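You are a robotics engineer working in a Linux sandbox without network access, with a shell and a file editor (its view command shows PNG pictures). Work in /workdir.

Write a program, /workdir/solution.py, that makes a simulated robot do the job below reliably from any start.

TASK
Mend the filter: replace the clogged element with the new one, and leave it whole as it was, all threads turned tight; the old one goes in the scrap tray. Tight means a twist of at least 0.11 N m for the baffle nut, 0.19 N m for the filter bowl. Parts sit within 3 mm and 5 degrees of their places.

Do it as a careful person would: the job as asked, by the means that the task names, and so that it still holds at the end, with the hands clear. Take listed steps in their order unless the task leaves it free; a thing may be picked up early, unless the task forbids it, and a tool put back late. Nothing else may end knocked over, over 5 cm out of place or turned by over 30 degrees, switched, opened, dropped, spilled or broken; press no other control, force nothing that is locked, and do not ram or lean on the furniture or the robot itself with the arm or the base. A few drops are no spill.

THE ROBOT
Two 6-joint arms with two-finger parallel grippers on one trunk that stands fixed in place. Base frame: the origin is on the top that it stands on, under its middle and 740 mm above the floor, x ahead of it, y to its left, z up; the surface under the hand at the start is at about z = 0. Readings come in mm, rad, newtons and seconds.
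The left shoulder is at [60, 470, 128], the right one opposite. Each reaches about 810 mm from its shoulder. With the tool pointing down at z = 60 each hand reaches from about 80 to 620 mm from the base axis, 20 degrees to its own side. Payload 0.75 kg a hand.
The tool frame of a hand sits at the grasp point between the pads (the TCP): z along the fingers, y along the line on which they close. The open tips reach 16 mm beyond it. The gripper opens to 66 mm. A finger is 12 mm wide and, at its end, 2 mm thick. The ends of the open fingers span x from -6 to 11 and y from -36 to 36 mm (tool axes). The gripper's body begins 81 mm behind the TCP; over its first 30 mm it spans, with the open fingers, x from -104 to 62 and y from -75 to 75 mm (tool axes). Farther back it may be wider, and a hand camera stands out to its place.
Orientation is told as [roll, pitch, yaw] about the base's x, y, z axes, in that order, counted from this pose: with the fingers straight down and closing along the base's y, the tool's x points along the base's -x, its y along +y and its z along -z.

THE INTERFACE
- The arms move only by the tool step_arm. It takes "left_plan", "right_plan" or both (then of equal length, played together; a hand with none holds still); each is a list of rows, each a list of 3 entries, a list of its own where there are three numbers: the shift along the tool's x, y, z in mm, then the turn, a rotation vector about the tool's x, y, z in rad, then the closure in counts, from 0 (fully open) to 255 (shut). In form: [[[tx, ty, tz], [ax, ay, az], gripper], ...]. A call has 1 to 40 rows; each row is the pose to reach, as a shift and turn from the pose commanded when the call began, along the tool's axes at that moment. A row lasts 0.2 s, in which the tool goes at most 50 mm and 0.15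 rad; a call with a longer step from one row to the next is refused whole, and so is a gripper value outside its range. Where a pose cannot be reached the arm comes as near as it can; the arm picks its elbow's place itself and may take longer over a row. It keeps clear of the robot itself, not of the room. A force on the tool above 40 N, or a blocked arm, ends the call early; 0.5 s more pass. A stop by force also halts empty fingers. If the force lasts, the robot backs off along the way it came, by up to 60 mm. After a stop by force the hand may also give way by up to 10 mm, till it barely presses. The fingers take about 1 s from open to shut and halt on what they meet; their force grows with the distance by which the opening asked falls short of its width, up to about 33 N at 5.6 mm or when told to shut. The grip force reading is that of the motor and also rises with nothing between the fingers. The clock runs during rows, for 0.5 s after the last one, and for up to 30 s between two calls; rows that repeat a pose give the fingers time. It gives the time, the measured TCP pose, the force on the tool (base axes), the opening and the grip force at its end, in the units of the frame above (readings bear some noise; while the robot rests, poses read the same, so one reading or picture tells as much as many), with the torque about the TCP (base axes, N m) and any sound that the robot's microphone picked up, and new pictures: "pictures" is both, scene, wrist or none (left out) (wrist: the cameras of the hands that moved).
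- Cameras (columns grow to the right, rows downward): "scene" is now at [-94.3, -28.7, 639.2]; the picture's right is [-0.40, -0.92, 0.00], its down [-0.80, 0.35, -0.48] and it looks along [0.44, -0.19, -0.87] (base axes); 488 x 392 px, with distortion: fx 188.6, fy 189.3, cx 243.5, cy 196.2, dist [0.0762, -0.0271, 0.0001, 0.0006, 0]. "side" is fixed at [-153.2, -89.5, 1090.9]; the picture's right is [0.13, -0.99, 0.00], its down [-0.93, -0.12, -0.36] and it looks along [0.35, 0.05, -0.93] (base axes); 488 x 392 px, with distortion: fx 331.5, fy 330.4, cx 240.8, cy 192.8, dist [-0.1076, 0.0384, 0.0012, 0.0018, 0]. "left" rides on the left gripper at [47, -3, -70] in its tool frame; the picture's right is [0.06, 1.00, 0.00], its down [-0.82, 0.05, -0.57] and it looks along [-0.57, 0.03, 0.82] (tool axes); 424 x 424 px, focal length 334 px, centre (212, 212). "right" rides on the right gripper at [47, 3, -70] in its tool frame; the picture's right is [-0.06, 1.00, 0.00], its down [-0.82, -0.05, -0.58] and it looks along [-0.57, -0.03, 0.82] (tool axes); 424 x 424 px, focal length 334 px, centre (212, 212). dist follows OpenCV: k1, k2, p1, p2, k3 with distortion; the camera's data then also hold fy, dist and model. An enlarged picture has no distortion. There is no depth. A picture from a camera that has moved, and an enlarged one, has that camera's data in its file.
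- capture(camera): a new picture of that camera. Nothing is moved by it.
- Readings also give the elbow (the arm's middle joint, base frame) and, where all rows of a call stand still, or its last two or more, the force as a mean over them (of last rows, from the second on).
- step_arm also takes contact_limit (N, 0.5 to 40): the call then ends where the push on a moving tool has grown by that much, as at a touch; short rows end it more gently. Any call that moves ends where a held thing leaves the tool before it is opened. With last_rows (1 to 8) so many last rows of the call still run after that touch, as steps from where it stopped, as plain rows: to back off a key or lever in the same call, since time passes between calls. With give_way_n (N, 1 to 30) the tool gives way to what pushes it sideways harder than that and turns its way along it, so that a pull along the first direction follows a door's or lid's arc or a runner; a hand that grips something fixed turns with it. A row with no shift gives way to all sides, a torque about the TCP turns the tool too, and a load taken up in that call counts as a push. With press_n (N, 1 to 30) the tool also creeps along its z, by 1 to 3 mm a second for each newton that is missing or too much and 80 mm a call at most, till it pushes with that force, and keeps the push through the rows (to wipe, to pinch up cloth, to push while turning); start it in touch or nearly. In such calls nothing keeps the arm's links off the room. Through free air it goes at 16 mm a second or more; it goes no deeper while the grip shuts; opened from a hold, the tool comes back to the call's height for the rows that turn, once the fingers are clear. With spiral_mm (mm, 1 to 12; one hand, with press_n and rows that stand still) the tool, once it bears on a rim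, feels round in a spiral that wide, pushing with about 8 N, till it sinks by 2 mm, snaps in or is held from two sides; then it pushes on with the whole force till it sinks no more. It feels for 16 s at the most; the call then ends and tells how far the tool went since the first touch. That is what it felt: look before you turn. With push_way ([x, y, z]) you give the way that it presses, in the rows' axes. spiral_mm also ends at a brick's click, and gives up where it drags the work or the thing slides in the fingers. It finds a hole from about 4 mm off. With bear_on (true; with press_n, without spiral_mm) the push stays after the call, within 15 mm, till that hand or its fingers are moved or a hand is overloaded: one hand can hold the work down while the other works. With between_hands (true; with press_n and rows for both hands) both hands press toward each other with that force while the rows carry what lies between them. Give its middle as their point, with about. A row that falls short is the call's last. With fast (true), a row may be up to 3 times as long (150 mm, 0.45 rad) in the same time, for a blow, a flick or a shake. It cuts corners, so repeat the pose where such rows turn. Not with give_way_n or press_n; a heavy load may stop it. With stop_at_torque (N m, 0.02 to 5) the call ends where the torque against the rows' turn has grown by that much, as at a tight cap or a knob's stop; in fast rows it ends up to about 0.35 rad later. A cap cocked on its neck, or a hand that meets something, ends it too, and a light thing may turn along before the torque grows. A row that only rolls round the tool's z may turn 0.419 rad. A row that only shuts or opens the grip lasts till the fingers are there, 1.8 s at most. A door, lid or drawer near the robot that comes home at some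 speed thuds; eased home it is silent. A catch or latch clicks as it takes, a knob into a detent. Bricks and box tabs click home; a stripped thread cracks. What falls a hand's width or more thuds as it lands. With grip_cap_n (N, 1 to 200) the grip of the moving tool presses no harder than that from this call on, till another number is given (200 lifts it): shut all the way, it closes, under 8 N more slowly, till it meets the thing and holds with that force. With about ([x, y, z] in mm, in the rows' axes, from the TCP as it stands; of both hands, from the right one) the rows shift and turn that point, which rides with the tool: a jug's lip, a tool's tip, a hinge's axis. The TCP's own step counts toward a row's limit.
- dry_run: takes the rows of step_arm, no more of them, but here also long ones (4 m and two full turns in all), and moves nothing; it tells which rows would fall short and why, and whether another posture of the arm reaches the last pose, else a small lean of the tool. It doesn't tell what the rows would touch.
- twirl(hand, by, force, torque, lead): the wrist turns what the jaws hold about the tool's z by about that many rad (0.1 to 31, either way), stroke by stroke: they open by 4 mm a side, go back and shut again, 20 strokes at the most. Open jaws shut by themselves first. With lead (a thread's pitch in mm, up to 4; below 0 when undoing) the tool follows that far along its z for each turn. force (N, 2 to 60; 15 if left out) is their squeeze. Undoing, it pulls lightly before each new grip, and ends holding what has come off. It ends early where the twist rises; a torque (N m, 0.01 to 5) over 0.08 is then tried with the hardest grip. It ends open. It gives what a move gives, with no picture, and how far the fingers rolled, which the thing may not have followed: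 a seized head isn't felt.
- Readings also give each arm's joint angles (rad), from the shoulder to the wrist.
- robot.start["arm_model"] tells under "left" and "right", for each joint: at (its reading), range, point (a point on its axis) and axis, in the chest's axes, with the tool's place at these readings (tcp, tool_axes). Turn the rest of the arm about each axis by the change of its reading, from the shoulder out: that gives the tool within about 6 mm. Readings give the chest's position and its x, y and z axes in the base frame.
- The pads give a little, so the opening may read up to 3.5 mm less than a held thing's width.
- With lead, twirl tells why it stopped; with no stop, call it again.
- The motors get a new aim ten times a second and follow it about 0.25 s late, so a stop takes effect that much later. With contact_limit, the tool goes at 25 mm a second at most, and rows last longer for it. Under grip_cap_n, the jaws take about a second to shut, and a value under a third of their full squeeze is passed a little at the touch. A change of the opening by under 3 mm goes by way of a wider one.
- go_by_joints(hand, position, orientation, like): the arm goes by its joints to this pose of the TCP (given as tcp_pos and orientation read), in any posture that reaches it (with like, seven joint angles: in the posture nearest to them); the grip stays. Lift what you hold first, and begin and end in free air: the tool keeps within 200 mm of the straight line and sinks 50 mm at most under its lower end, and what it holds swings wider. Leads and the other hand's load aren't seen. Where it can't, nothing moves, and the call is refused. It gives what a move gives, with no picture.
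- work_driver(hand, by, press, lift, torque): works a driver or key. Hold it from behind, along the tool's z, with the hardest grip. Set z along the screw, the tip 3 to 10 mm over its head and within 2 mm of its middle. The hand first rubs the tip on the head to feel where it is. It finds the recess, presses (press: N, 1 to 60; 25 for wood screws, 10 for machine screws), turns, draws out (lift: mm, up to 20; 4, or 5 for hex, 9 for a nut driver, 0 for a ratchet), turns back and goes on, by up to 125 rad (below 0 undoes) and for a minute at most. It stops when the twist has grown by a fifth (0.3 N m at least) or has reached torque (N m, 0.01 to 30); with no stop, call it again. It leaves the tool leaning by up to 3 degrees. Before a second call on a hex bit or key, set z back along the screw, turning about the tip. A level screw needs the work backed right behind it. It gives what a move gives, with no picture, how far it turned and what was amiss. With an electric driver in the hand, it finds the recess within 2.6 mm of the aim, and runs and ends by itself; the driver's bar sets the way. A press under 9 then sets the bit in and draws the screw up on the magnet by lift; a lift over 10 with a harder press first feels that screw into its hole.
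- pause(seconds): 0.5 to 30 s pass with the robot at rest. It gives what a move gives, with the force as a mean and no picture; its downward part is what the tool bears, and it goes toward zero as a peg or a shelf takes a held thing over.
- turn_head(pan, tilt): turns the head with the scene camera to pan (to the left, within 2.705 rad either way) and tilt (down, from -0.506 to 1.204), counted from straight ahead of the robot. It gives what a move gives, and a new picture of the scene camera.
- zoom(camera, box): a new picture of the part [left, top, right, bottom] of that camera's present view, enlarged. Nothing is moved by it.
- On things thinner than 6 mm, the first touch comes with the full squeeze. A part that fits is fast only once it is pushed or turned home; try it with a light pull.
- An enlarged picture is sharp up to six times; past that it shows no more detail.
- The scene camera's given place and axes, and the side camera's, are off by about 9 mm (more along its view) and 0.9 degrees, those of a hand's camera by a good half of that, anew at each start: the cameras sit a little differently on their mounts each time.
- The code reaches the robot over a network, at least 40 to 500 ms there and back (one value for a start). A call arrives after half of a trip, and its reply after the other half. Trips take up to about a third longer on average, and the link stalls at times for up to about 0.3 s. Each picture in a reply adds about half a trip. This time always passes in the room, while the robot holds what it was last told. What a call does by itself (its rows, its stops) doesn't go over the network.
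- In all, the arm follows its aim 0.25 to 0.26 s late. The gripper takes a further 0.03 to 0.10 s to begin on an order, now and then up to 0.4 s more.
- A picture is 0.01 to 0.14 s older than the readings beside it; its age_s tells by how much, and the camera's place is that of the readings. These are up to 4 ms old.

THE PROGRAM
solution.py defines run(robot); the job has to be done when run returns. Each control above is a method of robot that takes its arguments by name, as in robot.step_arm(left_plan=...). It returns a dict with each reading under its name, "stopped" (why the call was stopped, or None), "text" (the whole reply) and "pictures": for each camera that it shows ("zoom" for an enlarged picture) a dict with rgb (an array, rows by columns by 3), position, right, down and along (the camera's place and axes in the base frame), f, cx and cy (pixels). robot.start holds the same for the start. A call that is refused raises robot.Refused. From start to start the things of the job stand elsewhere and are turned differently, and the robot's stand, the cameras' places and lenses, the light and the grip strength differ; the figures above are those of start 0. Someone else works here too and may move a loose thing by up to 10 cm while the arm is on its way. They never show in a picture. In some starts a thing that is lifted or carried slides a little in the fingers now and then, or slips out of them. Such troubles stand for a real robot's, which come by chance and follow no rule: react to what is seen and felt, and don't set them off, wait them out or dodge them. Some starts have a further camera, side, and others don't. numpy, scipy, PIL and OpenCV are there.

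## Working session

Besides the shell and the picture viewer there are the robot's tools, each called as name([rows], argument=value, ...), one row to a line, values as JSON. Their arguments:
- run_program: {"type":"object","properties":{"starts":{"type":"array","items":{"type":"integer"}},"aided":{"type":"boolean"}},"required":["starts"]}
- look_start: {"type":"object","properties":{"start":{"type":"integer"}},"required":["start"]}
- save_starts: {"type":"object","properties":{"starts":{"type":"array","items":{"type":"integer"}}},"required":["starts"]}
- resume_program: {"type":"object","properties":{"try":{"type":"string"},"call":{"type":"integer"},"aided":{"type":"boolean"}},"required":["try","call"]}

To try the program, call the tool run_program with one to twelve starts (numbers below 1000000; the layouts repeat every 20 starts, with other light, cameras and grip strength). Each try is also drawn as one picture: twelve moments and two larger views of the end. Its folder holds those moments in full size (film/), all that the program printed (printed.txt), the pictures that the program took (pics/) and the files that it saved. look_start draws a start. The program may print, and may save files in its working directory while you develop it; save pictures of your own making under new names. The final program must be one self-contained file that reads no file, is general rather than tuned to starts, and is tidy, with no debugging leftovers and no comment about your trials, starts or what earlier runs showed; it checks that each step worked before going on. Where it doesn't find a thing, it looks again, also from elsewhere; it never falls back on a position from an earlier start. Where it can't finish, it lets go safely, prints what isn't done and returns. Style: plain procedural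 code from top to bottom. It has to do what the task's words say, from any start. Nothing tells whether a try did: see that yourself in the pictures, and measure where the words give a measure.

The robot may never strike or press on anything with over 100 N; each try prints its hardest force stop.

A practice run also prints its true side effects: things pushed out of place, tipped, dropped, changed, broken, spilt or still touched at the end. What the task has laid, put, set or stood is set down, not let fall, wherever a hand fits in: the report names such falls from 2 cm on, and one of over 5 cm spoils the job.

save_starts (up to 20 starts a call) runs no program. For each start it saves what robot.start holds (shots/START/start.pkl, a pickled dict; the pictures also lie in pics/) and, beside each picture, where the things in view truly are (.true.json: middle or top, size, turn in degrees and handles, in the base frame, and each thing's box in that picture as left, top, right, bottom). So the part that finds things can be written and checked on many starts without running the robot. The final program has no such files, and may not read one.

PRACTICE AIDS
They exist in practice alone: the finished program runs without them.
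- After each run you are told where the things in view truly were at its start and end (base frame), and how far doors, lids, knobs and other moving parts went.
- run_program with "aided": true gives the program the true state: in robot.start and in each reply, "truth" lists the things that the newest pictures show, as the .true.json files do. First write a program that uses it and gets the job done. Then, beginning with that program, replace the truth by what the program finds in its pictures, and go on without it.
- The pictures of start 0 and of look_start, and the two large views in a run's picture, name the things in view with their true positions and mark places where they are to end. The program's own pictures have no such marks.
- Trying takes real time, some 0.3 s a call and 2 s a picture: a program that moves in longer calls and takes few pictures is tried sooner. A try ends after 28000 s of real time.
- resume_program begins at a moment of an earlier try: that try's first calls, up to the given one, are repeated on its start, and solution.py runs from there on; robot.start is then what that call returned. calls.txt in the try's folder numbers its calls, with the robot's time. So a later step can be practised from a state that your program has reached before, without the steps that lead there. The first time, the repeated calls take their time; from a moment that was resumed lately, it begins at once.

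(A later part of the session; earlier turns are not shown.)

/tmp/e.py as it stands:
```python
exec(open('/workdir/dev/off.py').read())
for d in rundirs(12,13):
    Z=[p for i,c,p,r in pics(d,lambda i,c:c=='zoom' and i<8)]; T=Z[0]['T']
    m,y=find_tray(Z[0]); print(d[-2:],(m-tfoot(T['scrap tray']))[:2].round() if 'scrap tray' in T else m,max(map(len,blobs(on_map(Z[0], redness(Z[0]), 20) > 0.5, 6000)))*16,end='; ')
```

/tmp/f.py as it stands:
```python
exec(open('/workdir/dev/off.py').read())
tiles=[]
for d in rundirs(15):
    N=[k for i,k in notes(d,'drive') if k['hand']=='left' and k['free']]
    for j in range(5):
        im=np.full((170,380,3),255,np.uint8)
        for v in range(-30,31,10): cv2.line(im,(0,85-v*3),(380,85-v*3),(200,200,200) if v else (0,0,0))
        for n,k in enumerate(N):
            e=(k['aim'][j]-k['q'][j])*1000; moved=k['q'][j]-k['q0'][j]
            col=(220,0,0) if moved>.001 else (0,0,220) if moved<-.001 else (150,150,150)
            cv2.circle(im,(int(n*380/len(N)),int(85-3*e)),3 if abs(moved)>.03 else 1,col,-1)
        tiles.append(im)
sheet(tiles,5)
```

```bash
cd /workdir && ls && md5sum solution.py keep/solution_035_clean.py && wc -l src/*.py
```

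```text
__pycache__
dev
keep
pics
runs
shots
solution.py
src
start0
tools
15273c178a2ff3a701236c5d4ceb7b26  solution.py
15273c178a2ff3a701236c5d4ceb7b26  keep/solution_035_clean.py
   74 src/a.py
  274 src/b.py
  192 src/c.py
  106 src/d.py
  385 src/e.py
  373 src/f.py
 1404 total
```

```bash
cd /workdir && cat src/f.py
```

```text
# ---------------------------------------------------------------- handling parts

def holder(part):
    return next((hand for hand in SIDE if arms[hand]['part'] == part), None)


def on_filter(part):
    return table['parts'][part] is not None and table['parts'][part][0][2] > 40


def hangs(part):
    return on_filter(part) and table['parts'][part][1][2] < 0.94


def in_tray(part):
    pose = table['parts'][part]
    return pose is not None and floor_at(middle_of(part, *pose)) == TRAY_FLOOR


def turning_hand():
    return min(SIDE, key=lambda hand: reach(hand, table['filter']) - 0.05 * reach(hand, table['tray'][0]))


def look_at(hand, part, freedoms):
    """See where a part is now, near the place where it was. Gives its foot and axis."""
    cam, (foot, axis), least = hand_view(hand), table['parts'][part], PARTS[part]['match']
    match, *pose = fit_part(cam, part, foot, axis, freedoms)
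    print('plain %.2f' % match) if match < least + 0.06 else 0  # DBG
    if axis[2] < 0.99 or (match < least + 0.06 and not on_filter(part)):   # it lies, or it may lean on something
        coarse = shrunk(cam, min(1, 1.1 * length(foot - cam['position']) / cam['f']))
        match, *pose = fit_part(coarse, part, foot, axis, freedoms + tilts(cam, foot, axis))
        least += 0.06
    print('see', part, '%.2f' % match, pose[0], err(part, *pose))  # DBG
    table['parts'][part] = pose
    if match < least:
        table['parts'][part] = None
        table['misses'].append((part, foot))
        raise Mishap(f'the {part} is no longer at {foot.round()}')
    return pose


def height_on_filter(hand, part):
    """The height of a part's foot on the filter, as the open hand around it sees it."""
    shape = PARTS[part]
    table['parts'][part] = (at_height(table['filter'], (shape['home'] + shape['rim']) / 2), UP)
    return look_at(hand, part, shifts(0.5 * tool(hand)[1][:, 0], 2 * tool(hand)[1][:, 1], 9 * UP))[0][2]


def note_load(hand, part, foot, axis):
    """Remember how a part lies in the fingers."""
    p, R = tool(hand)
    arms[hand].update(part=part, foot=R.T @ (foot - p) * [1, 0, 1], axis=unit(R.T @ axis * [1, 0, 1]))
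    table['parts'][part] = None


def look_at_load(hand):
    """See how the held part lies now, for it may have slid. Tells whether it could be made out."""
    arm, cam, (p, R) = arms[hand], hand_view(hand), tool(hand)
    part, before, seen = arm['part'], (p + R @ arm['foot'], R @ arm['axis']), False
    least = PARTS[part]['match']
    for slide, swing in ((6, 0.12), (8 + PARTS[part]['height'] / 4, 0.45)):
        freedoms = shifts(0.6 * slide * R[:, 0], slide * R[:, 2]) + swivel(swing, R[:, 1])
        match, foot, axis = fit_part(cam, part, *before, freedoms)
        print('load', '%.2f' % match, R.T @ (foot - p), 'tilt %.1f' % np.degrees((R.T @ axis)[0]), err(part, foot, axis))  # DBG
        if match > least:
            note_load(hand, part, foot, axis)
            seen, least = True, match + 0.04
        if match > PARTS[part]['match'] + SURE:
            break
    return seen


def load_foot(hand):
    p, R = tool(hand)
    return p + R @ arms[hand]['foot']


def slant(hand):
    """The lean at which the hand would hold its load upright."""
    x, _, z = arms[hand]['axis']
    return np.arctan2(-x, -z)


def can_stand(hand):
    return abs(slant(hand)) < MOST_LEAN + 0.05


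def must_lie(hand):
    return abs(slant(hand)) > MOST_LEAN + PARTS[arms[hand]['part']]['steady']


def load_lean(hand):
    """The lean that holds the load as upright as the table allows, or on its side if it would topple."""
    tilt = PARTS[arms[hand]['part']]['fallen'][0][0] if must_lie(hand) else 0
    return np.clip(slant(hand) - np.copysign(tilt, slant(hand)), -MOST_LEAN, MOST_LEAN)


def carrying(hand, place, yaw):
    """The tool pose at which the held part would rest on a place."""
    arm, R = arms[hand], down(yaw, load_lean(hand))
    axis, tubes = R @ arm['axis'], PARTS[arm['part']]['tubes']
    lowest = min(z * axis[2] - outer * length(axis[:2]) for _, outer, *ends in tubes for z in ends)
    return place - R @ arm['foot'] - lowest * UP, R


def let_go(hand):
    arm = arms[hand]
    table['parts'][arm['part']] = (load_foot(hand), tool(hand)[1] @ arm['axis'])
    arm['part'] = None
    ease(hand)
    jaws(hand, reading(hand, 'opening') + 17)


def pick_up(part, target):
    """Take a loose part, looking at it again at each stage of the way. Gives the hand that holds it."""
    shape, pose = PARTS[part], table['parts'][part]
    hand, *grasp = choice = choose_grasp(part, target)
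    table['failed grasps'].append((middle_of(part, *pose), choice))
    width = 2 * shape['radius'] if pose[1][2] < -0.2 else shape['width']
    p, R = grasp_pose(part, *pose, *grasp)
    foot_x = (pose[0] - p) @ R[:, 0]
    aside = foot_x * R[:, 0] if foot_x > 38 else 0 * UP   # without it the foot would be behind the hand camera
    come_near(hand, p + aside, R)
    jaws(hand, width + 16)
    p, R = grasp_pose(part, *look_at(hand, part, sideways(28)), *grasp)
    go(hand, p + aside - (max(shape['height'] - shape['grip'], 0) + 30) * R[:, 2], R, 12, within=2.5)
    pose = look_at(hand, part, sideways(7))
    go(hand, *grasp_pose(part, *pose, *grasp), 12, within=1.5)
    if not aside.any():
        pose = look_at(hand, part, sideways(4))
    jaws(hand, 0)
    if not shape['width'] - 5 < reading(hand, 'opening') < 2 * shape['radius'] + 2:
        jaws(hand, width + 16)
        raise Mishap(f'the fingers missed the {part}')
    table['failed grasps'].clear()
    note_load(hand, part, *pose)
    return hand


def set_down(hand, place):
    """Carry the held part to a place, lower it until it bears, and let go."""
    part, lean = arms[hand]['part'], load_lean(hand)
    if must_lie(hand) and abs(lean) < 0.4 and part != OLD:
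        lean = 0.7 * np.sign(arms[hand]['axis'][0])   # leave room for the grasp that will stand it up
    yaw = best_yaw(free_space(part), hand, at_height(place, carrying(hand, place, 0)[0][2]), lean, part)[1]
    travel(hand, *carrying(hand, place, yaw))
    for z, step in ((30, 15), (5, 8)):
        look_at_load(hand)
        go(hand, *carrying(hand, place + z * UP, yaw), step, within=3)
    touch_down(hand)
    show(hand, 'down', part)  # DBG
    let_go(hand)
    foot, axis = table['parts'][part]
    tilt, z = min([(0, 0)] + PARTS[part]['fallen'], key=lambda way: abs(way[0] - np.arccos(axis[2])))
    table['parts'][part] = (at_height(foot, place[2] + z), np.cos(tilt) * UP + np.sin(tilt) * unit(at_height(axis, 0)))
    p, R = tool(hand)
    move(hand, p - 80 * R[:, 2], R, 10, free=False)
    look_at(hand, part, sideways(20))


def seat(hand, yaw):
    """Lower the held part onto the filter until it has dropped over the stud, spigot or neck, and let go."""
    part, middle = arms[hand]['part'], table['filter']
    shape = PARTS[part]
    travel(hand, *carrying(hand, middle, yaw))
    if not look_at_load(hand) or not can_stand(hand):
        set_down(hand, free_spot(hand, part))
        raise Mishap(f'the {part} hangs badly in the fingers')
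    for z in np.arange(120, shape['rim'] + 8, -18):
        go(hand, *carrying(hand, at_height(middle, z), yaw), 6, within=2)
    for tries in range(14):
        aim = middle + 0.75 * np.sqrt(max(tries - 1, 0)) * flat(2.4 * tries)
        look_at_load(hand)
        go(hand, *carrying(hand, at_height(aim, shape['rim'] + 3), yaw), 5, within=1.5)
        centre(hand, arms[hand]['foot'], aim)
        touch_down(hand)
        seen, foot = look_at_load(hand), load_foot(hand)
        show(hand, 'seat %d foot %s' % (tries, foot - middle), part)  # DBG
        if seen and foot[2] < (shape['start'] + shape['rim']) / 2 - 0.5 and length((foot - middle)[:2]) < 4:
            return let_go(hand)
        move(hand, *carrying(hand, at_height(foot, max(foot[2], shape['rim']) + 5), yaw), 5, free=False)
    raise Mishap(f'the {part} did not drop onto its seat')


# ---------------------------------------------------------------- threads

def reach_round(hand, part, yaw):
    """Bring the open hand down round a part on the filter, unless it is there."""
    p = at_height(table['filter'], PARTS[part]['start'] + PARTS[part]['grip'] + 3)
    if length(tool(hand)[0] - p) > 12 or tool(hand)[1][2, 2] > -0.98:
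        travel(hand, p, down(yaw))
        jaws(hand, PARTS[part]['width'] + 15)
        go(hand, p + 25 * UP, down(yaw), 10, within=2)
        go(hand, p, down(yaw), 10, within=2)


def grip_on_filter(hand, part, z, yaw):
    """Take a fresh, centred grip on a threaded part whose foot is at height z."""
    shape = PARTS[part]
    for higher in (0, 2, 4):
        jaws(hand, shape['width'] + 15)
        go(hand, at_height(table['filter'], z + shape['grip'] + higher), down(yaw), 10)
        jaws(hand, 0)
        if -5 < reading(hand, 'opening') - shape['width'] < 2:
            return
        print('regrip', reading(hand, 'opening'))  # DBG
    jaws(hand, shape['width'] + 15)
    raise Mishap(f'the fingers missed the {part}')


def unscrew(part):
    """Turn a part loose, stroke by stroke, until a light pull lifts it. Gives the hand that holds it."""
    hand, shape = turning_hand(), PARTS[part]
    first, last = stroke_yaws(hand, part)
    reach_round(hand, part, first)
    z = np.clip(height_on_filter(hand, part), shape['home'], shape['start'])
    gain = shape['pitch'] * STROKE / (2 * np.pi)
    for stroke in range(int(2.5 * (shape['start'] - shape['home']) / gain)):
        grip_on_filter(hand, part, z, first)
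        if stroke or z < shape['start'] - 1.5:   # a part seen at the top of its thread may be loose already
            z = min(z + gain, shape['start'])
            move(hand, at_height(table['filter'], z + shape['grip']), down(last), free=False, stop_at_torque=JAMMED)
            if link['reply']['stopped']: show(hand, 'jammed in stroke %d' % stroke, part)  # DBG
        p, R = tool(hand)
        move(hand, p + 7 * UP, R, free=False)
        link['robot'].note('pull', part=part, dz=tool(hand)[0][2] - p[2], f=reading(hand, 'contact_force')[2])  # DBG
        if tool(hand)[0][2] > p[2] + 2.5 and reading(hand, 'contact_force')[2] > -9:
            show(hand, 'free after %d by %.1f' % (stroke + 1, tool(hand)[0][2] - p[2]), part)  # DBG
            note_load(hand, part, tool(hand)[0] - shape['grip'] * UP, UP)
            return hand
        move(hand, p, R, free=False)
    jaws(hand, WIDE_OPEN)
    raise Mishap(f'the {part} does not come loose')


def tighten(hand, part):
    """Roll on in small steps; tells whether the twist rose well past what is asked."""
    tight, twists = PARTS[part]['tight'], []
    while len(twists) < 20 and max(twists, default=0) < 2 * tight + 0.05:
        nudge(hand, 5, 0.035)
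        twists.append(reading(hand, 'ft_torque')[2])
    print('tighten', twists)  # DBG
    return max(twists) > 1.2 * tight + 0.06


def screw_on(part):
    """Turn a seated part down, stroke by stroke, until it is tight."""
    hand, shape, turned = turning_hand(), PARTS[part], 0
    last, first = stroke_yaws(hand, part)
    lead = shape['pitch'] / (2 * np.pi)
    thread = (shape['start'] - shape['home']) / lead
    reach_round(hand, part, first)
    while turned < 1.6 * thread:
        grip_on_filter(hand, part, max(shape['start'] - turned * lead, shape['home']), first)
        roll = arms[hand]['q'][5]
        z = max(shape['start'] - (turned + STROKE) * lead, shape['home']) - (turned < 5)
        stopped = move(hand, at_height(table['filter'], z + shape['grip']), down(last), free=False,
                       stop_at_torque=0.06 + shape['tight'] / 2)
        turned += max(arms[hand]['q'][5] - roll, 0.5)
        if stopped: show(hand, 'screw %.1f' % turned, part)  # DBG
        if stopped or turned > thread + STROKE:
            grip_on_filter(hand, part, max(shape['start'] - turned * lead, shape['home']), first)
            if tighten(hand, part):
                dbg_breakaway(hand, part, first)  # DBG
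                return jaws(hand, shape['width'] + 15)
    jaws(hand, shape['width'] + 15)
    raise Mishap(f'the {part} does not turn tight')


# ---------------------------------------------------------------- the job

def take(part, target=None):
    """Get a part into a hand from wherever it is, standing it up first if it has fallen. Gives that hand."""
    for _ in range(5):
        hand = holder(part)
        if not hand:
            if table['parts'][part] is None:
                search(part)
            on_thread = 'pitch' in PARTS[part] and on_filter(part) and not hangs(part)
            hand = unscrew(part) if on_thread else pick_up(part, target)
        if part == OLD or can_stand(hand):
            return hand
        set_down(hand, free_spot(hand, part))
    raise Mishap(f'the {part} will not stand up')


def lay_aside(part):
    hand = take(part)
    set_down(hand, free_spot(hand, part))


def over_tray(hand, place):
    """Whether the hand camera sees the red tray all round a place, where the fingers do not hide it."""
    cam = hand_view(hand)
    u, v = project(cam, [place + r * flat(a) for r in (20, 32) for a in np.arange(0, 6.2, 0.2)])
    red = map_coordinates(np.uint8(redness(cam)), [v, u], order=0) > 0
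    light = map_coordinates(cam['rgb'].min(2), [v, u], order=0) > 0.7 * np.percentile(cam['rgb'].min(2), 90)
    print('tray', red.mean(), (light & ~red).mean())  # DBG
    return red.mean() > 0.15 and (light & ~red).mean() < 0.08


def scrap(part):
    if not holder(part) and table['parts'][part] is None:
        search(part)
    if in_tray(part):
        return
    place = at_height(table['tray'][0], TRAY_FLOOR)
    hand = take(part, place)
    cost, yaw = best_yaw(free_space(part), hand, at_height(place, 30), load_lean(hand), part)
    if cost > 3:
        set_down(hand, free_spot(hand, part))
        raise Mishap(f'the {hand} hand cannot reach into the scrap tray')
    come_near(hand, *carrying(hand, place, yaw))
    if not over_tray(hand, place):
        map_table()
    set_down(hand, at_height(table['tray'][0], TRAY_FLOOR))
    map_table()
    if not in_tray(part):
        raise Mishap(f'the {part} is not in the scrap tray')


def install(part):
    shape = PARTS[part]
    hand = take(part, at_height(table['filter'], shape['start']))
    p = at_height(table['filter'], shape['start'] + shape['grip'])
    seat(hand, best_yaw(free_space(part), hand, p, load_lean(hand), part)[1])
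    if 'pitch' in shape:
        hand = turning_hand()
        screw_on(part)
    if height_on_filter(hand, part) > shape['home'] + 2.5:
        raise Mishap(f'the {part} does not sit right down')
    rise(hand)


def attempt(step, *arguments):
    """Do a step, trying again after a mishap unless it keeps coming back. Tells whether it got done."""
    mishaps = []
    while len(mishaps) < 12 and max(map(mishaps.count, mishaps), default=0) < 3:
        try:
            print('==', step.__name__, arguments, link['reply']['t'])  # DBG
            dbg_state(step.__name__, arguments)  # DBG
            step(*arguments)
            return True
        except (Mishap, link['robot'].Refused) as mishap:
            print(f'Mishap: {mishap}.')
            mishaps.append(str(mishap))
    return False


def withdraw(hand):
    """Set down what the hand still holds, and take it out of the way."""
    if arms[hand]['part']:
        set_down(hand, free_spot(hand, arms[hand]['part']))
    park(hand)


def run(robot):
    connect(robot)
    steps = [('find the filter', survey), ('calibrate the right arm', calibrate, 'right'),
             ('calibrate the left arm', calibrate, 'left'), ('find the tray', map_table),
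             ('take the bowl off', lay_aside, BOWL), ('take the nut off', lay_aside, NUT),
             ('put the clogged element in the tray', scrap, OLD), ('fit the new element', install, NEW),
             ('screw the nut on', install, NUT), ('screw the bowl on', install, BOWL)]
    steps = dbg_resume(steps)  # DBG
    undone = [name for name, *_ in steps]
    for name, step, *arguments in steps:
        if attempt(step, *arguments):
            undone.remove(name)
        elif step is not scrap or on_filter(OLD) or holder(OLD):
            break
    for hand in SIDE:
        attempt(withdraw, hand)
    print(f"Not done: {', '.join(undone)}." if undone else 'The filter is mended.')
```

```bash
cd /workdir && cat src/e.py
```

```text
# ---------------------------------------------------------------- the table

def overview():
    for hand in SIDE:
        park(hand)
    return head_view(MAP_MIDDLE, 1.7)


def close_views():
    """Pictures of the filter's surroundings by the hand cameras, from four sides."""
    for hand, yaw in product(SIDE, (0.9, -0.9)):
        ahead, out = heading(hand, table['filter']), min(reach(hand, table['filter']) - 60, 460)
        travel(hand, at_height(shoulder(hand), 240) + out * flat(ahead), down(ahead + yaw))
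        yield hand_view(hand)


def on_map(cam, image, z):
    return plan_view(dict(cam, rgb=np.float32(image)), MAP_MIDDLE, MAP_HALF, z, 1 / CELL)


def blobs(mask, least):
    """The places on the map of each patch of a mask that has at least this area."""
    count, labels = cv2.connectedComponents(np.uint8(mask))
    patches = [MAP[labels == n] for n in range(1, count)]
    return [patch for patch in patches if len(patch) * CELL ** 2 >= least]


def find_filter(cam):
    """The place and yaw of the filter, if it shows: a blue block on a plate with four bright screws."""
    for ratio in (1.27, 1.15, 1.5):
        for guess in sorted((patch.mean(0) for patch in blue_patches(cam, ratio, 40)), key=length)[:4]:
            screws = find_screws(head_view(guess, 6), guess, np.arange(-np.pi / 2, np.pi / 2, 0.025), 44)
            if len(screws) < 3:
                continue
            seen, drawn = (np.array(p) @ [1, 1j, 0] for p in (list(screws.values()), SCREWS[list(screws)]))
            scale, middle = np.polyfit(drawn, seen, 1)
            print('plate', len(screws), abs(scale), np.angle(scale), middle, np.abs(middle + scale * drawn - seen).max())  # DBG
            if abs(abs(scale) - 1) < 0.08 and np.abs(middle + scale * drawn - seen).max() < 2.5:
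                return np.array([middle.real, middle.imag, 0.0]), np.angle(scale)
    return None


def redness(cam):
    red, green, blue = np.float32(cam['rgb']).transpose(2, 0, 1)
    return (red > 1.55 * green + 5) & (green < 1.4 * blue) & (red > 35)


def find_tray(first_view):
    """The middle of the red tray, and the direction of its long side."""
    for cam in chain([first_view], close_views()):
        patches = blobs(on_map(cam, redness(cam), 20) > 0.5, 6000)
        if patches:
            middle, size, degrees = cv2.minAreaRect(np.float32(max(patches, key=len)[:, :2]))
            return at_height(middle, 0), np.radians(degrees + 90 * (size[0] < size[1]))
    raise Mishap('the scrap tray is not in view')


def box(middle, yaw, size):
    corners = np.array([[a, b, c] for a in (-1, 1) for b in (-1, 1) for c in (0, 1)]) * size
    return at_height(middle, 0) + corners @ turn(yaw * UP).T


def column(bottom, top, radius):
    return np.array([end + radius * flat(a) for end in (bottom, top) for a in np.arange(0, 6.2, 0.52)])


def middle_of(part, foot, axis):
    return foot + PARTS[part]['height'] / 2 * axis


def known_bodies(but=None):
    """The corners of all that is known to stand on the table."""
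    base = np.mean([arm['cal'][12:15] for arm in arms.values()], 0)
    bodies = [box(table['filter'], table['yaw'], size) for size in FILTER_BOXES]
    tray = box(*table['tray'], TRAY_BOX)
    bodies += [tray[::2] + TRAY_FLOOR * UP, tray[:4], tray[4:], tray[[0, 1, 4, 5]], tray[[2, 3, 6, 7]]]
    bodies += [column(base + bottom, base + top, radius) for bottom, top, radius in TRUNK]
    for part, pose in table['parts'].items():
        if pose and part != but:
            bodies.append(column(pose[0], pose[0] + PARTS[part]['height'] * pose[1], PARTS[part]['radius']))
    return bodies


def paint(image, points, value):
    cv2.fillConvexPoly(image, cv2.convexHull(np.int32(np.round(points))), value)


def map_cells(points):
    return (points - MAP[0, 0])[:, 1::-1] / CELL


def map_table():
    """Look over the table for the tray and for all else that is not bare top."""
    cam = overview()
    table['tray'] = find_tray(cam)
    known, clutter = np.zeros(cam['rgb'].shape[:2], np.uint8), np.zeros(MAP.shape[:2], np.uint8)
    for body in known_bodies():
        paint(known, project(cam, body).T, 1)
    marks = (edge_maps(cam).max(0) > 0.45) & (cv2.dilate(known, np.ones((11, 11))) == 0)
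    marks = on_map(cam, cv2.morphologyEx(np.uint8(marks), cv2.MORPH_CLOSE, np.ones((7, 7))), 0) > 0.3
    table['seen'] = (on_map(cam, np.ones(known.shape), 0) > 0.9) & (np.abs(MAP[..., 0] - 230) < 290)
    for patch in blobs(marks & table['seen'], 250):
        paint(clutter, map_cells(patch), 1)
    table['clutter'] = 3 * CELL * distance_transform_edt(clutter)
    link['robot'].note('map', clutter=table['clutter'], tray=table['tray'])  # DBG


def survey():
    """Turn the head until it sees the filter, and note the parts that are in it."""
    for hand in SIDE:
        park(hand)
    for pan, tilt in ((0.0, 1.1), (0.3, 1.0), (-0.3, 1.2)):
        table['head'] = link['robot'].turn_head(pan=pan, tilt=tilt)['pictures']['scene']
        found = find_filter(overview())
        if found:
            break
    else:
        raise Mishap('the filter is not in view')
    table['filter'], table['yaw'] = found
    link['robot'].note('filter', F=table['filter'], yaw=table['yaw'])  # DBG
    table['parts'] = {part: (at_height(table['filter'], PARTS[part]['home']), UP) for part in (BOWL, NUT, OLD)}
    table['parts'][NEW], table['misses'], table['failed grasps'] = None, [], []


def floor_at(p):
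    """The height of the plate, the tray's floor or the table under a place."""
    floors = (table['filter'], table['yaw'], FILTER_BOXES[0], PLATE_TOP), (*table['tray'], TRAY_BOX, TRAY_FLOOR)
    for middle, yaw, size, z in floors:
        if (np.abs((p - middle) @ turn(yaw * UP))[:2] < size[:2]).all():
            return z
    return 0


def resting_ways(part, fallen):
    """The foot's height, the axis and the further freedoms of each way in which a part may stand or lie."""
    if not fallen:
        return [(0, UP, [])]
    return [(z, np.cos(tilt) * UP + np.sin(tilt) * flat(a), swivel(0.26) if tilt < 3 else [])
            for tilt, z in PARTS[part]['fallen'] for a in np.arange(0, 6.2 if tilt < 3 else 0.1, np.pi / 6)]


def novelty(points):
    """How much the head camera's view of these points has changed since its first look, from 0 to 1."""
    u, v = project(table['head'], points)
    return map_coordinates(table['change'], [v, u], order=1)


def note_changes():
    cam = link['robot'].capture(camera='scene')['pictures']['scene']
    change = np.log((balanced(cam) + 0.2) / (balanced(table['head']) + 0.2))
    change = cv2.blur(np.abs(cv2.blur(change, (2, 2))).max(2), (3, 3))
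    link['robot'].note('change', change=change)  # DBG
    table['change'] = np.clip((change - 0.04) / 0.08, 0, 1)


def examine(cam, part, foot, axis, freedoms):
    """A list with the match, foot and axis of the part, if it shows near a guess.

    Old misses there count against it, and so does an unchanged view, unless the part may never have been moved.
    """
    least = PARTS[part]['match'] + 0.03
    match, foot, axis = fit_part(cam, part, foot, axis, freedoms, least)
    doubt = 0.1 * sum(name == part and length(foot - place) < 20 for name, place in table['misses'])
    doubt += 0.06 if part == NEW and axis[2] > 0.7 else 0.3 * (1 - novelty(outline(cam, part, foot, axis)[0]).mean())
    if match - doubt > least - 0.06 and abs(axis[2]) < 0.7:
        match, foot, axis = fit_part(cam, part, foot, axis, sideways(4) + tilts(cam, foot, axis))
    link.setdefault('cands', []).append((match, doubt, foot, axis)) if match - doubt > least else 0  # DBG
    return [(match - doubt, foot, axis)] if match - doubt > least and has_tone(cam, part, foot, axis) else []


def scan(cam, part, area, fallen):
    """The matches of a part in a picture, for one piece after another of an area of the map."""
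    half = PARTS[part]['height'] / 2
    edges = np.argwhere(edge_maps(cam).max(0) > 0.4)[:, ::-1]
    for p in MAP[::14, ::14][area[::14, ::14]]:
        near = length(edges - project(cam, p + 15 * UP)) < 45 * cam['f'] / length(p - cam['position'])
        if not in_view(cam, p) or near.sum() < 30:
            continue
        finds = []
        for floor in {floor_at(p + 35 * flat(a)) for a in range(6)}:
            for z, axis, freedoms in resting_ways(part, fallen):
                for find in examine(cam, part, at_height(p - half * axis, floor + z), axis, sideways(30) + freedoms):
                    middle = at_height(middle_of(part, *find[1:]), 0)
                    if floor_at(middle) == floor and length(middle - table['filter']) > 40:
                        finds.append(find)
        yield finds


def scan_filter(part):
    """The matches of a part that sits or hangs on the filter. The filter's own edges flatter the hanging ones."""
    shape, middle, hanging = PARTS[part], table['filter'], []
    cam = head_view(middle + 80 * UP, 4)
    sitting = examine(cam, part, at_height(middle, shape['start']), UP, sideways(5) + shifts(7 * UP))
    for (tilt, z), angle in product(shape.get('hung', []), np.arange(0, 6.2, np.pi / 6)):
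        axis = np.cos(tilt) * UP + np.sin(tilt) * flat(angle)
        hanging += examine(cam, part, at_height(middle, z), axis, sideways(8) + tilts(cam, middle, axis))
    return sitting + [(match - 0.08, *pose) for match, *pose in hanging]


def around(area, margin):
    return cv2.dilate(np.uint8(area), np.ones((2 * margin // CELL + 1,) * 2)) > 0


def sightings(part):
    """Lists of a part's matches, the likeliest places first: by the head camera, then by the hand cameras."""
    middle, changed = table['filter'], around(novelty(MAP + 14 * UP) > 0.9, 28)
    strange = around(table['clutter'] > 0, 28) | ~table['seen']
    reachable = (np.minimum(reach('left', MAP), reach('right', MAP)) > 85) & (length(MAP - MAP_MIDDLE) < 540)
    bare = table['seen'] & (table['clutter'] < 130)
    tiles, views = [(x, y, 0) for x in range(-40, 681, 240) for y in range(-480, 481, 240)], {}
    for area, fallen in ((bare | changed, False), (changed & strange, True), (changed & ~strange, True)):
        for tile in sorted(tiles, key=lambda p: length(p - middle)):
            wanted = area & reachable & (np.abs(MAP - tile + 1).max(-1) < 120)
            if wanted[::14, ::14].any():
                if tile not in views:
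                    views[tile] = head_view(tile, 3.5)
                yield from scan(views[tile], part, wanted, fallen)
        if not fallen:
            yield scan_filter(part)
    for cam in close_views():
        yield from scan(cam, part, bare & (length(MAP - middle) < 200), False)
        yield from scan(cam, part, length(MAP - middle - [70, 0, 0]) < 60, True)


def search(part):
    """Find a part, standing or fallen."""
    map_table()
    note_changes()
    finds = []
    for more in sightings(part):
        finds = sorted(finds + more, key=lambda find: -find[0])
        if finds and finds[0][0] > PARTS[part]['match'] + SURE:
            break
    if not finds:
        raise Mishap(f'the {part} is not in view')
    table['parts'][part] = finds[0][1:]
    map_table()
    print('found', part, ['%.2f' % f[0] for f in finds[:3]], err(part, *table['parts'][part]))  # DBG


def heights(but):
    """How high things stand at each place of the map."""
    top = table['clutter'].copy()
    if table['parts'].get(but):
        size = PARTS[but]['height'] / 2 + 30
        top[(length(MAP - at_height(middle_of(but, *table['parts'][but]), 0)) < size) & (top < 1.5 * size)] = 0
    for body in sorted(known_bodies(but), key=lambda corners: corners[:, 2].max()):
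        paint(top, map_cells(body), body[:, 2].max())
    return top


def free_spot(hand, part):
    """A place on the bare table, near the filter, with room for the hand; for scrap, one that both hands reach."""
    room = CELL * distance_transform_edt(heights(part) == 0)
    cost = np.maximum(105 - room, 0) + 0.1 * length(MAP - table['filter'])
    cost += 1000 * ((np.abs(reach(hand, MAP) - 375) > 125) | (CELL * distance_transform_edt(table['seen']) < 45))
    if part == OLD:
        cost += sum(np.maximum(reach(either, MAP) - 570, 0) for either in SIDE) + 1000 * (room < 35)
    return MAP[np.unravel_index(cost.argmin(), cost.shape)]


# ---------------------------------------------------------------- choosing how to hold the hand

def free_space(part):
    """The distance to the nearest thing other than this part, in cells over the map."""
    return CELL * distance_transform_edt(np.arange(0.5, 300, CELL) > heights(part)[..., None])


def hand_balls(opening):
    """The hand as balls: x, y, z in the tool's axes, radius, and the room that each should have."""
    fingers = [(3, s * (opening / 2 + r - 3), z, r, 10) for s in (-1, 1)
               for z, r in ((11, 5), (0, 6), (-14, 8), (-32, 11), (-56, 15))]
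    rail = [(0, y, -98, 20, 25) for y in (-58, -30, 0, 30, 58)]
    body = [(52, 0, -78, 16, 25), (-45, 0, -105, 25, 25), (-82, 0, -112, 29, 25), (0, 0, -150, 40, 25)]
    return np.array(fingers + rail + body)


def pose_cost(space, hand, p, R, balls):
    """0 for a pose with room and within easy reach, about 1 where the hand would graze something, more beyond."""
    q = joints_for(hand, p, R)
    wrist = p - HAND_LENGTH * R[:, 2]
    middles = np.vstack([p + balls[:, :3] @ R.T, wrist - np.outer([0, 50, 100, 150], flat(q[0]))])
    radii, wanted = np.vstack([balls[:, 3:], [(35, 25)] * 4]).T
    room = map_coordinates(space, ((middles - MAP[0, 0]) / CELL).T, order=1, mode='nearest')
    crowding = np.maximum(1 - (np.minimum(room, middles[:, 2] + 5) - radii) / wanted, 0) ** 2
    stretch = max(0, length(wrist - arms[hand]['cal'][12:15] - shoulder(hand)) - 580) / 25
    strained = not 0.25 < q[4] < 2.15 or abs(q[5]) > 2.9 or q[2] > 2.9
    return 0.75 * crowding.max() + 0.25 * crowding.sum() + stretch ** 2 + 10 * strained


def best_bow(hand, p, R):
    """How to bend the way to a pose, sideways or upward, so that the hand and its load have room all along."""
    part, balls = arms[hand]['part'], hand_balls(WIDE_OPEN)
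    if part:
        balls = np.vstack([balls, (*arms[hand]['foot'], PARTS[part]['radius'], 20)])
    space, side = free_space(part), unit(np.cross(UP, p - tool(hand)[0]))
    bows = [across * side + up * UP for across in (0, -50, 50, -110, 110) for up in (0, 50, 110)]
    costs = [length(bow) / 50 + sum(pose_cost(space, hand, *pose, balls) for pose in route(hand, p, R, 30, bow))
             for bow in bows]
    if np.argmin(costs): print('bow', bows[np.argmin(costs)], '%.1f -> %.1f' % (costs[0], min(costs)))  # DBG
    return bows[np.argmin(costs)]


def visit_cost(space, hand, p, R, part):
    """The cost of holding a part at a pose, coming and going included."""
    way = [p + share * (CLEAR - p[2]) * d for share in (0, 0.25, 0.6, 1) for d in ways_up(R)]
    return max(pose_cost(space, hand, w, R, hand_balls(PARTS[part]['width'] + 16)) for w in way)


def best_yaw(space, hand, p, lean, part):
    """The cost and the yaw of the best way to hold a part with the TCP at a place."""
    ahead = heading(hand, p)
    return min((visit_cost(space, hand, p, down(ahead + off, lean), part) + 0.03 * abs(off), ahead + off)
               for off in np.arange(-2.4, 2.41, 0.3))


def grasp_pose(part, foot, axis, yaw, lean, roll, hold):
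    """The tool pose for taking a part at hold mm from its foot. Over a lying part the hand may roll to a side."""
    if axis[2] > 0.7:
        return foot + hold * axis, down(yaw, lean)
    if axis[2] > -0.7:
        yaw += (np.arctan2(axis[1], axis[0]) - yaw + np.pi / 2) % np.pi - np.pi / 2
    R = turn(roll * flat(yaw)) @ down(yaw, lean)
    return foot + hold * axis - R @ [3.6, 0, max(25 - PARTS[part]['width'] / 2, 16 * abs(roll))], R


def standing_grasps(space, hand, part, target):
    """The cost, yaw, lean, roll and hold of each way to take a standing part and to set it on the target."""
    foot, hold = table['parts'][part][0], PARTS[part]['grip']
    for lean in (0, 0.2, 0.4, 0.6, -0.2):
        cost, yaw = best_yaw(space, hand, foot + hold * UP, lean, part)
        if target is not None:
            cost += best_yaw(space, hand, target + hold * UP, lean, part)[0] + reach(hand, target) / 5000
        yield cost + 0.4 * abs(lean), yaw, lean, 0, hold


def fallen_grasps(space, hand, part, target):
    """The same for a fallen part. A leaning hand can stand it up; scrap may stay on its side."""
    (foot, axis), holds = table['parts'][part], PARTS[part]['holds']
    if axis[2] > -0.7:
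        ways = [(np.arctan2(-axis[1], -axis[0]), roll, hold) for roll in (0, -0.3, 0.3) for hold in holds]
    else:
        ways = [(yaw, 0, 0) for yaw in np.arange(0, 6.2, 0.52)]
    onward = best_yaw(space, hand, target + 25 * UP, 0, part)[0] if part == OLD else 0
    for yaw, roll, hold in ways:
        for lean in (0.01, -0.01) if 0 < hold < 10 else (0.7, 0.55, -0.55, 0.01, -0.01):
            grasp = yaw + np.pi * (lean < 0), lean, roll, hold
            cost = visit_cost(space, hand, *grasp_pose(part, foot, axis, *grasp), part)
            cost += abs(roll) + abs(hold - holds[0]) / 50 + (onward + abs(lean) if part == OLD else 0.7 - abs(lean))
            yield cost, *grasp


def hanging_grasps(space, hand, part, _):
    """The same for a part that hangs askew on the filter: the fingers close across its tilt."""
    (foot, axis), hold = table['parts'][part], PARTS[part]['grip']
    for lean in (0.55, 0.25, -0.25, -0.55):
        yaw = np.arctan2(-axis[1], -axis[0]) + np.pi * (lean < 0)
        yield visit_cost(space, hand, foot + hold * axis, down(yaw, lean), part) - abs(lean), yaw, lean, 0, hold


def choose_grasp(part, target):
    """The hand, yaw, lean, roll and hold for taking a part, unlike those that have failed at this place."""
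    space, middle = free_space(part), middle_of(part, *table['parts'][part])
    grasps = hanging_grasps if hangs(part) else standing_grasps if table['parts'][part][1][2] > 0.7 else fallen_grasps
    failed = [choice for place, choice in table['failed grasps'] if length(place - middle) < 20]
    options = []
    for hand in SIDE:
        for cost, *grasp in grasps(space, hand, part, target):
            likeness = sum(new == old for choice in failed for new, old in zip((hand, *grasp), choice))
            options.append((cost + 0.6 * likeness, hand, *grasp))
    print('grasp', part, ['%.2f %s %.1f %.2f %.1f %d' % (c, h, y - heading(h, middle), *l) for c, h, y, *l in sorted(options)[:2]])  # DBG
    return min(options)[1:]


def stroke_yaws(hand, part):
    """The two yaws between which the hand has most room to turn a part on the filter."""
    space, balls, ahead = free_space(part), hand_balls(WIDE_OPEN), heading(hand, table['filter'])
    p = at_height(table['filter'], PARTS[part]['home'] + PARTS[part]['grip'])
    options = []
    for middle in ahead + np.array([-1.2, 0, 1.2]):
        costs = [pose_cost(space, hand, p, down(middle + off), balls) for off in np.linspace(-1.4, 1.4, 9)]
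        options.append((np.mean(costs) + 0.02 * np.cos(middle), middle))
    return min(options)[1] + np.array([-STROKE, STROKE]) / 2
```

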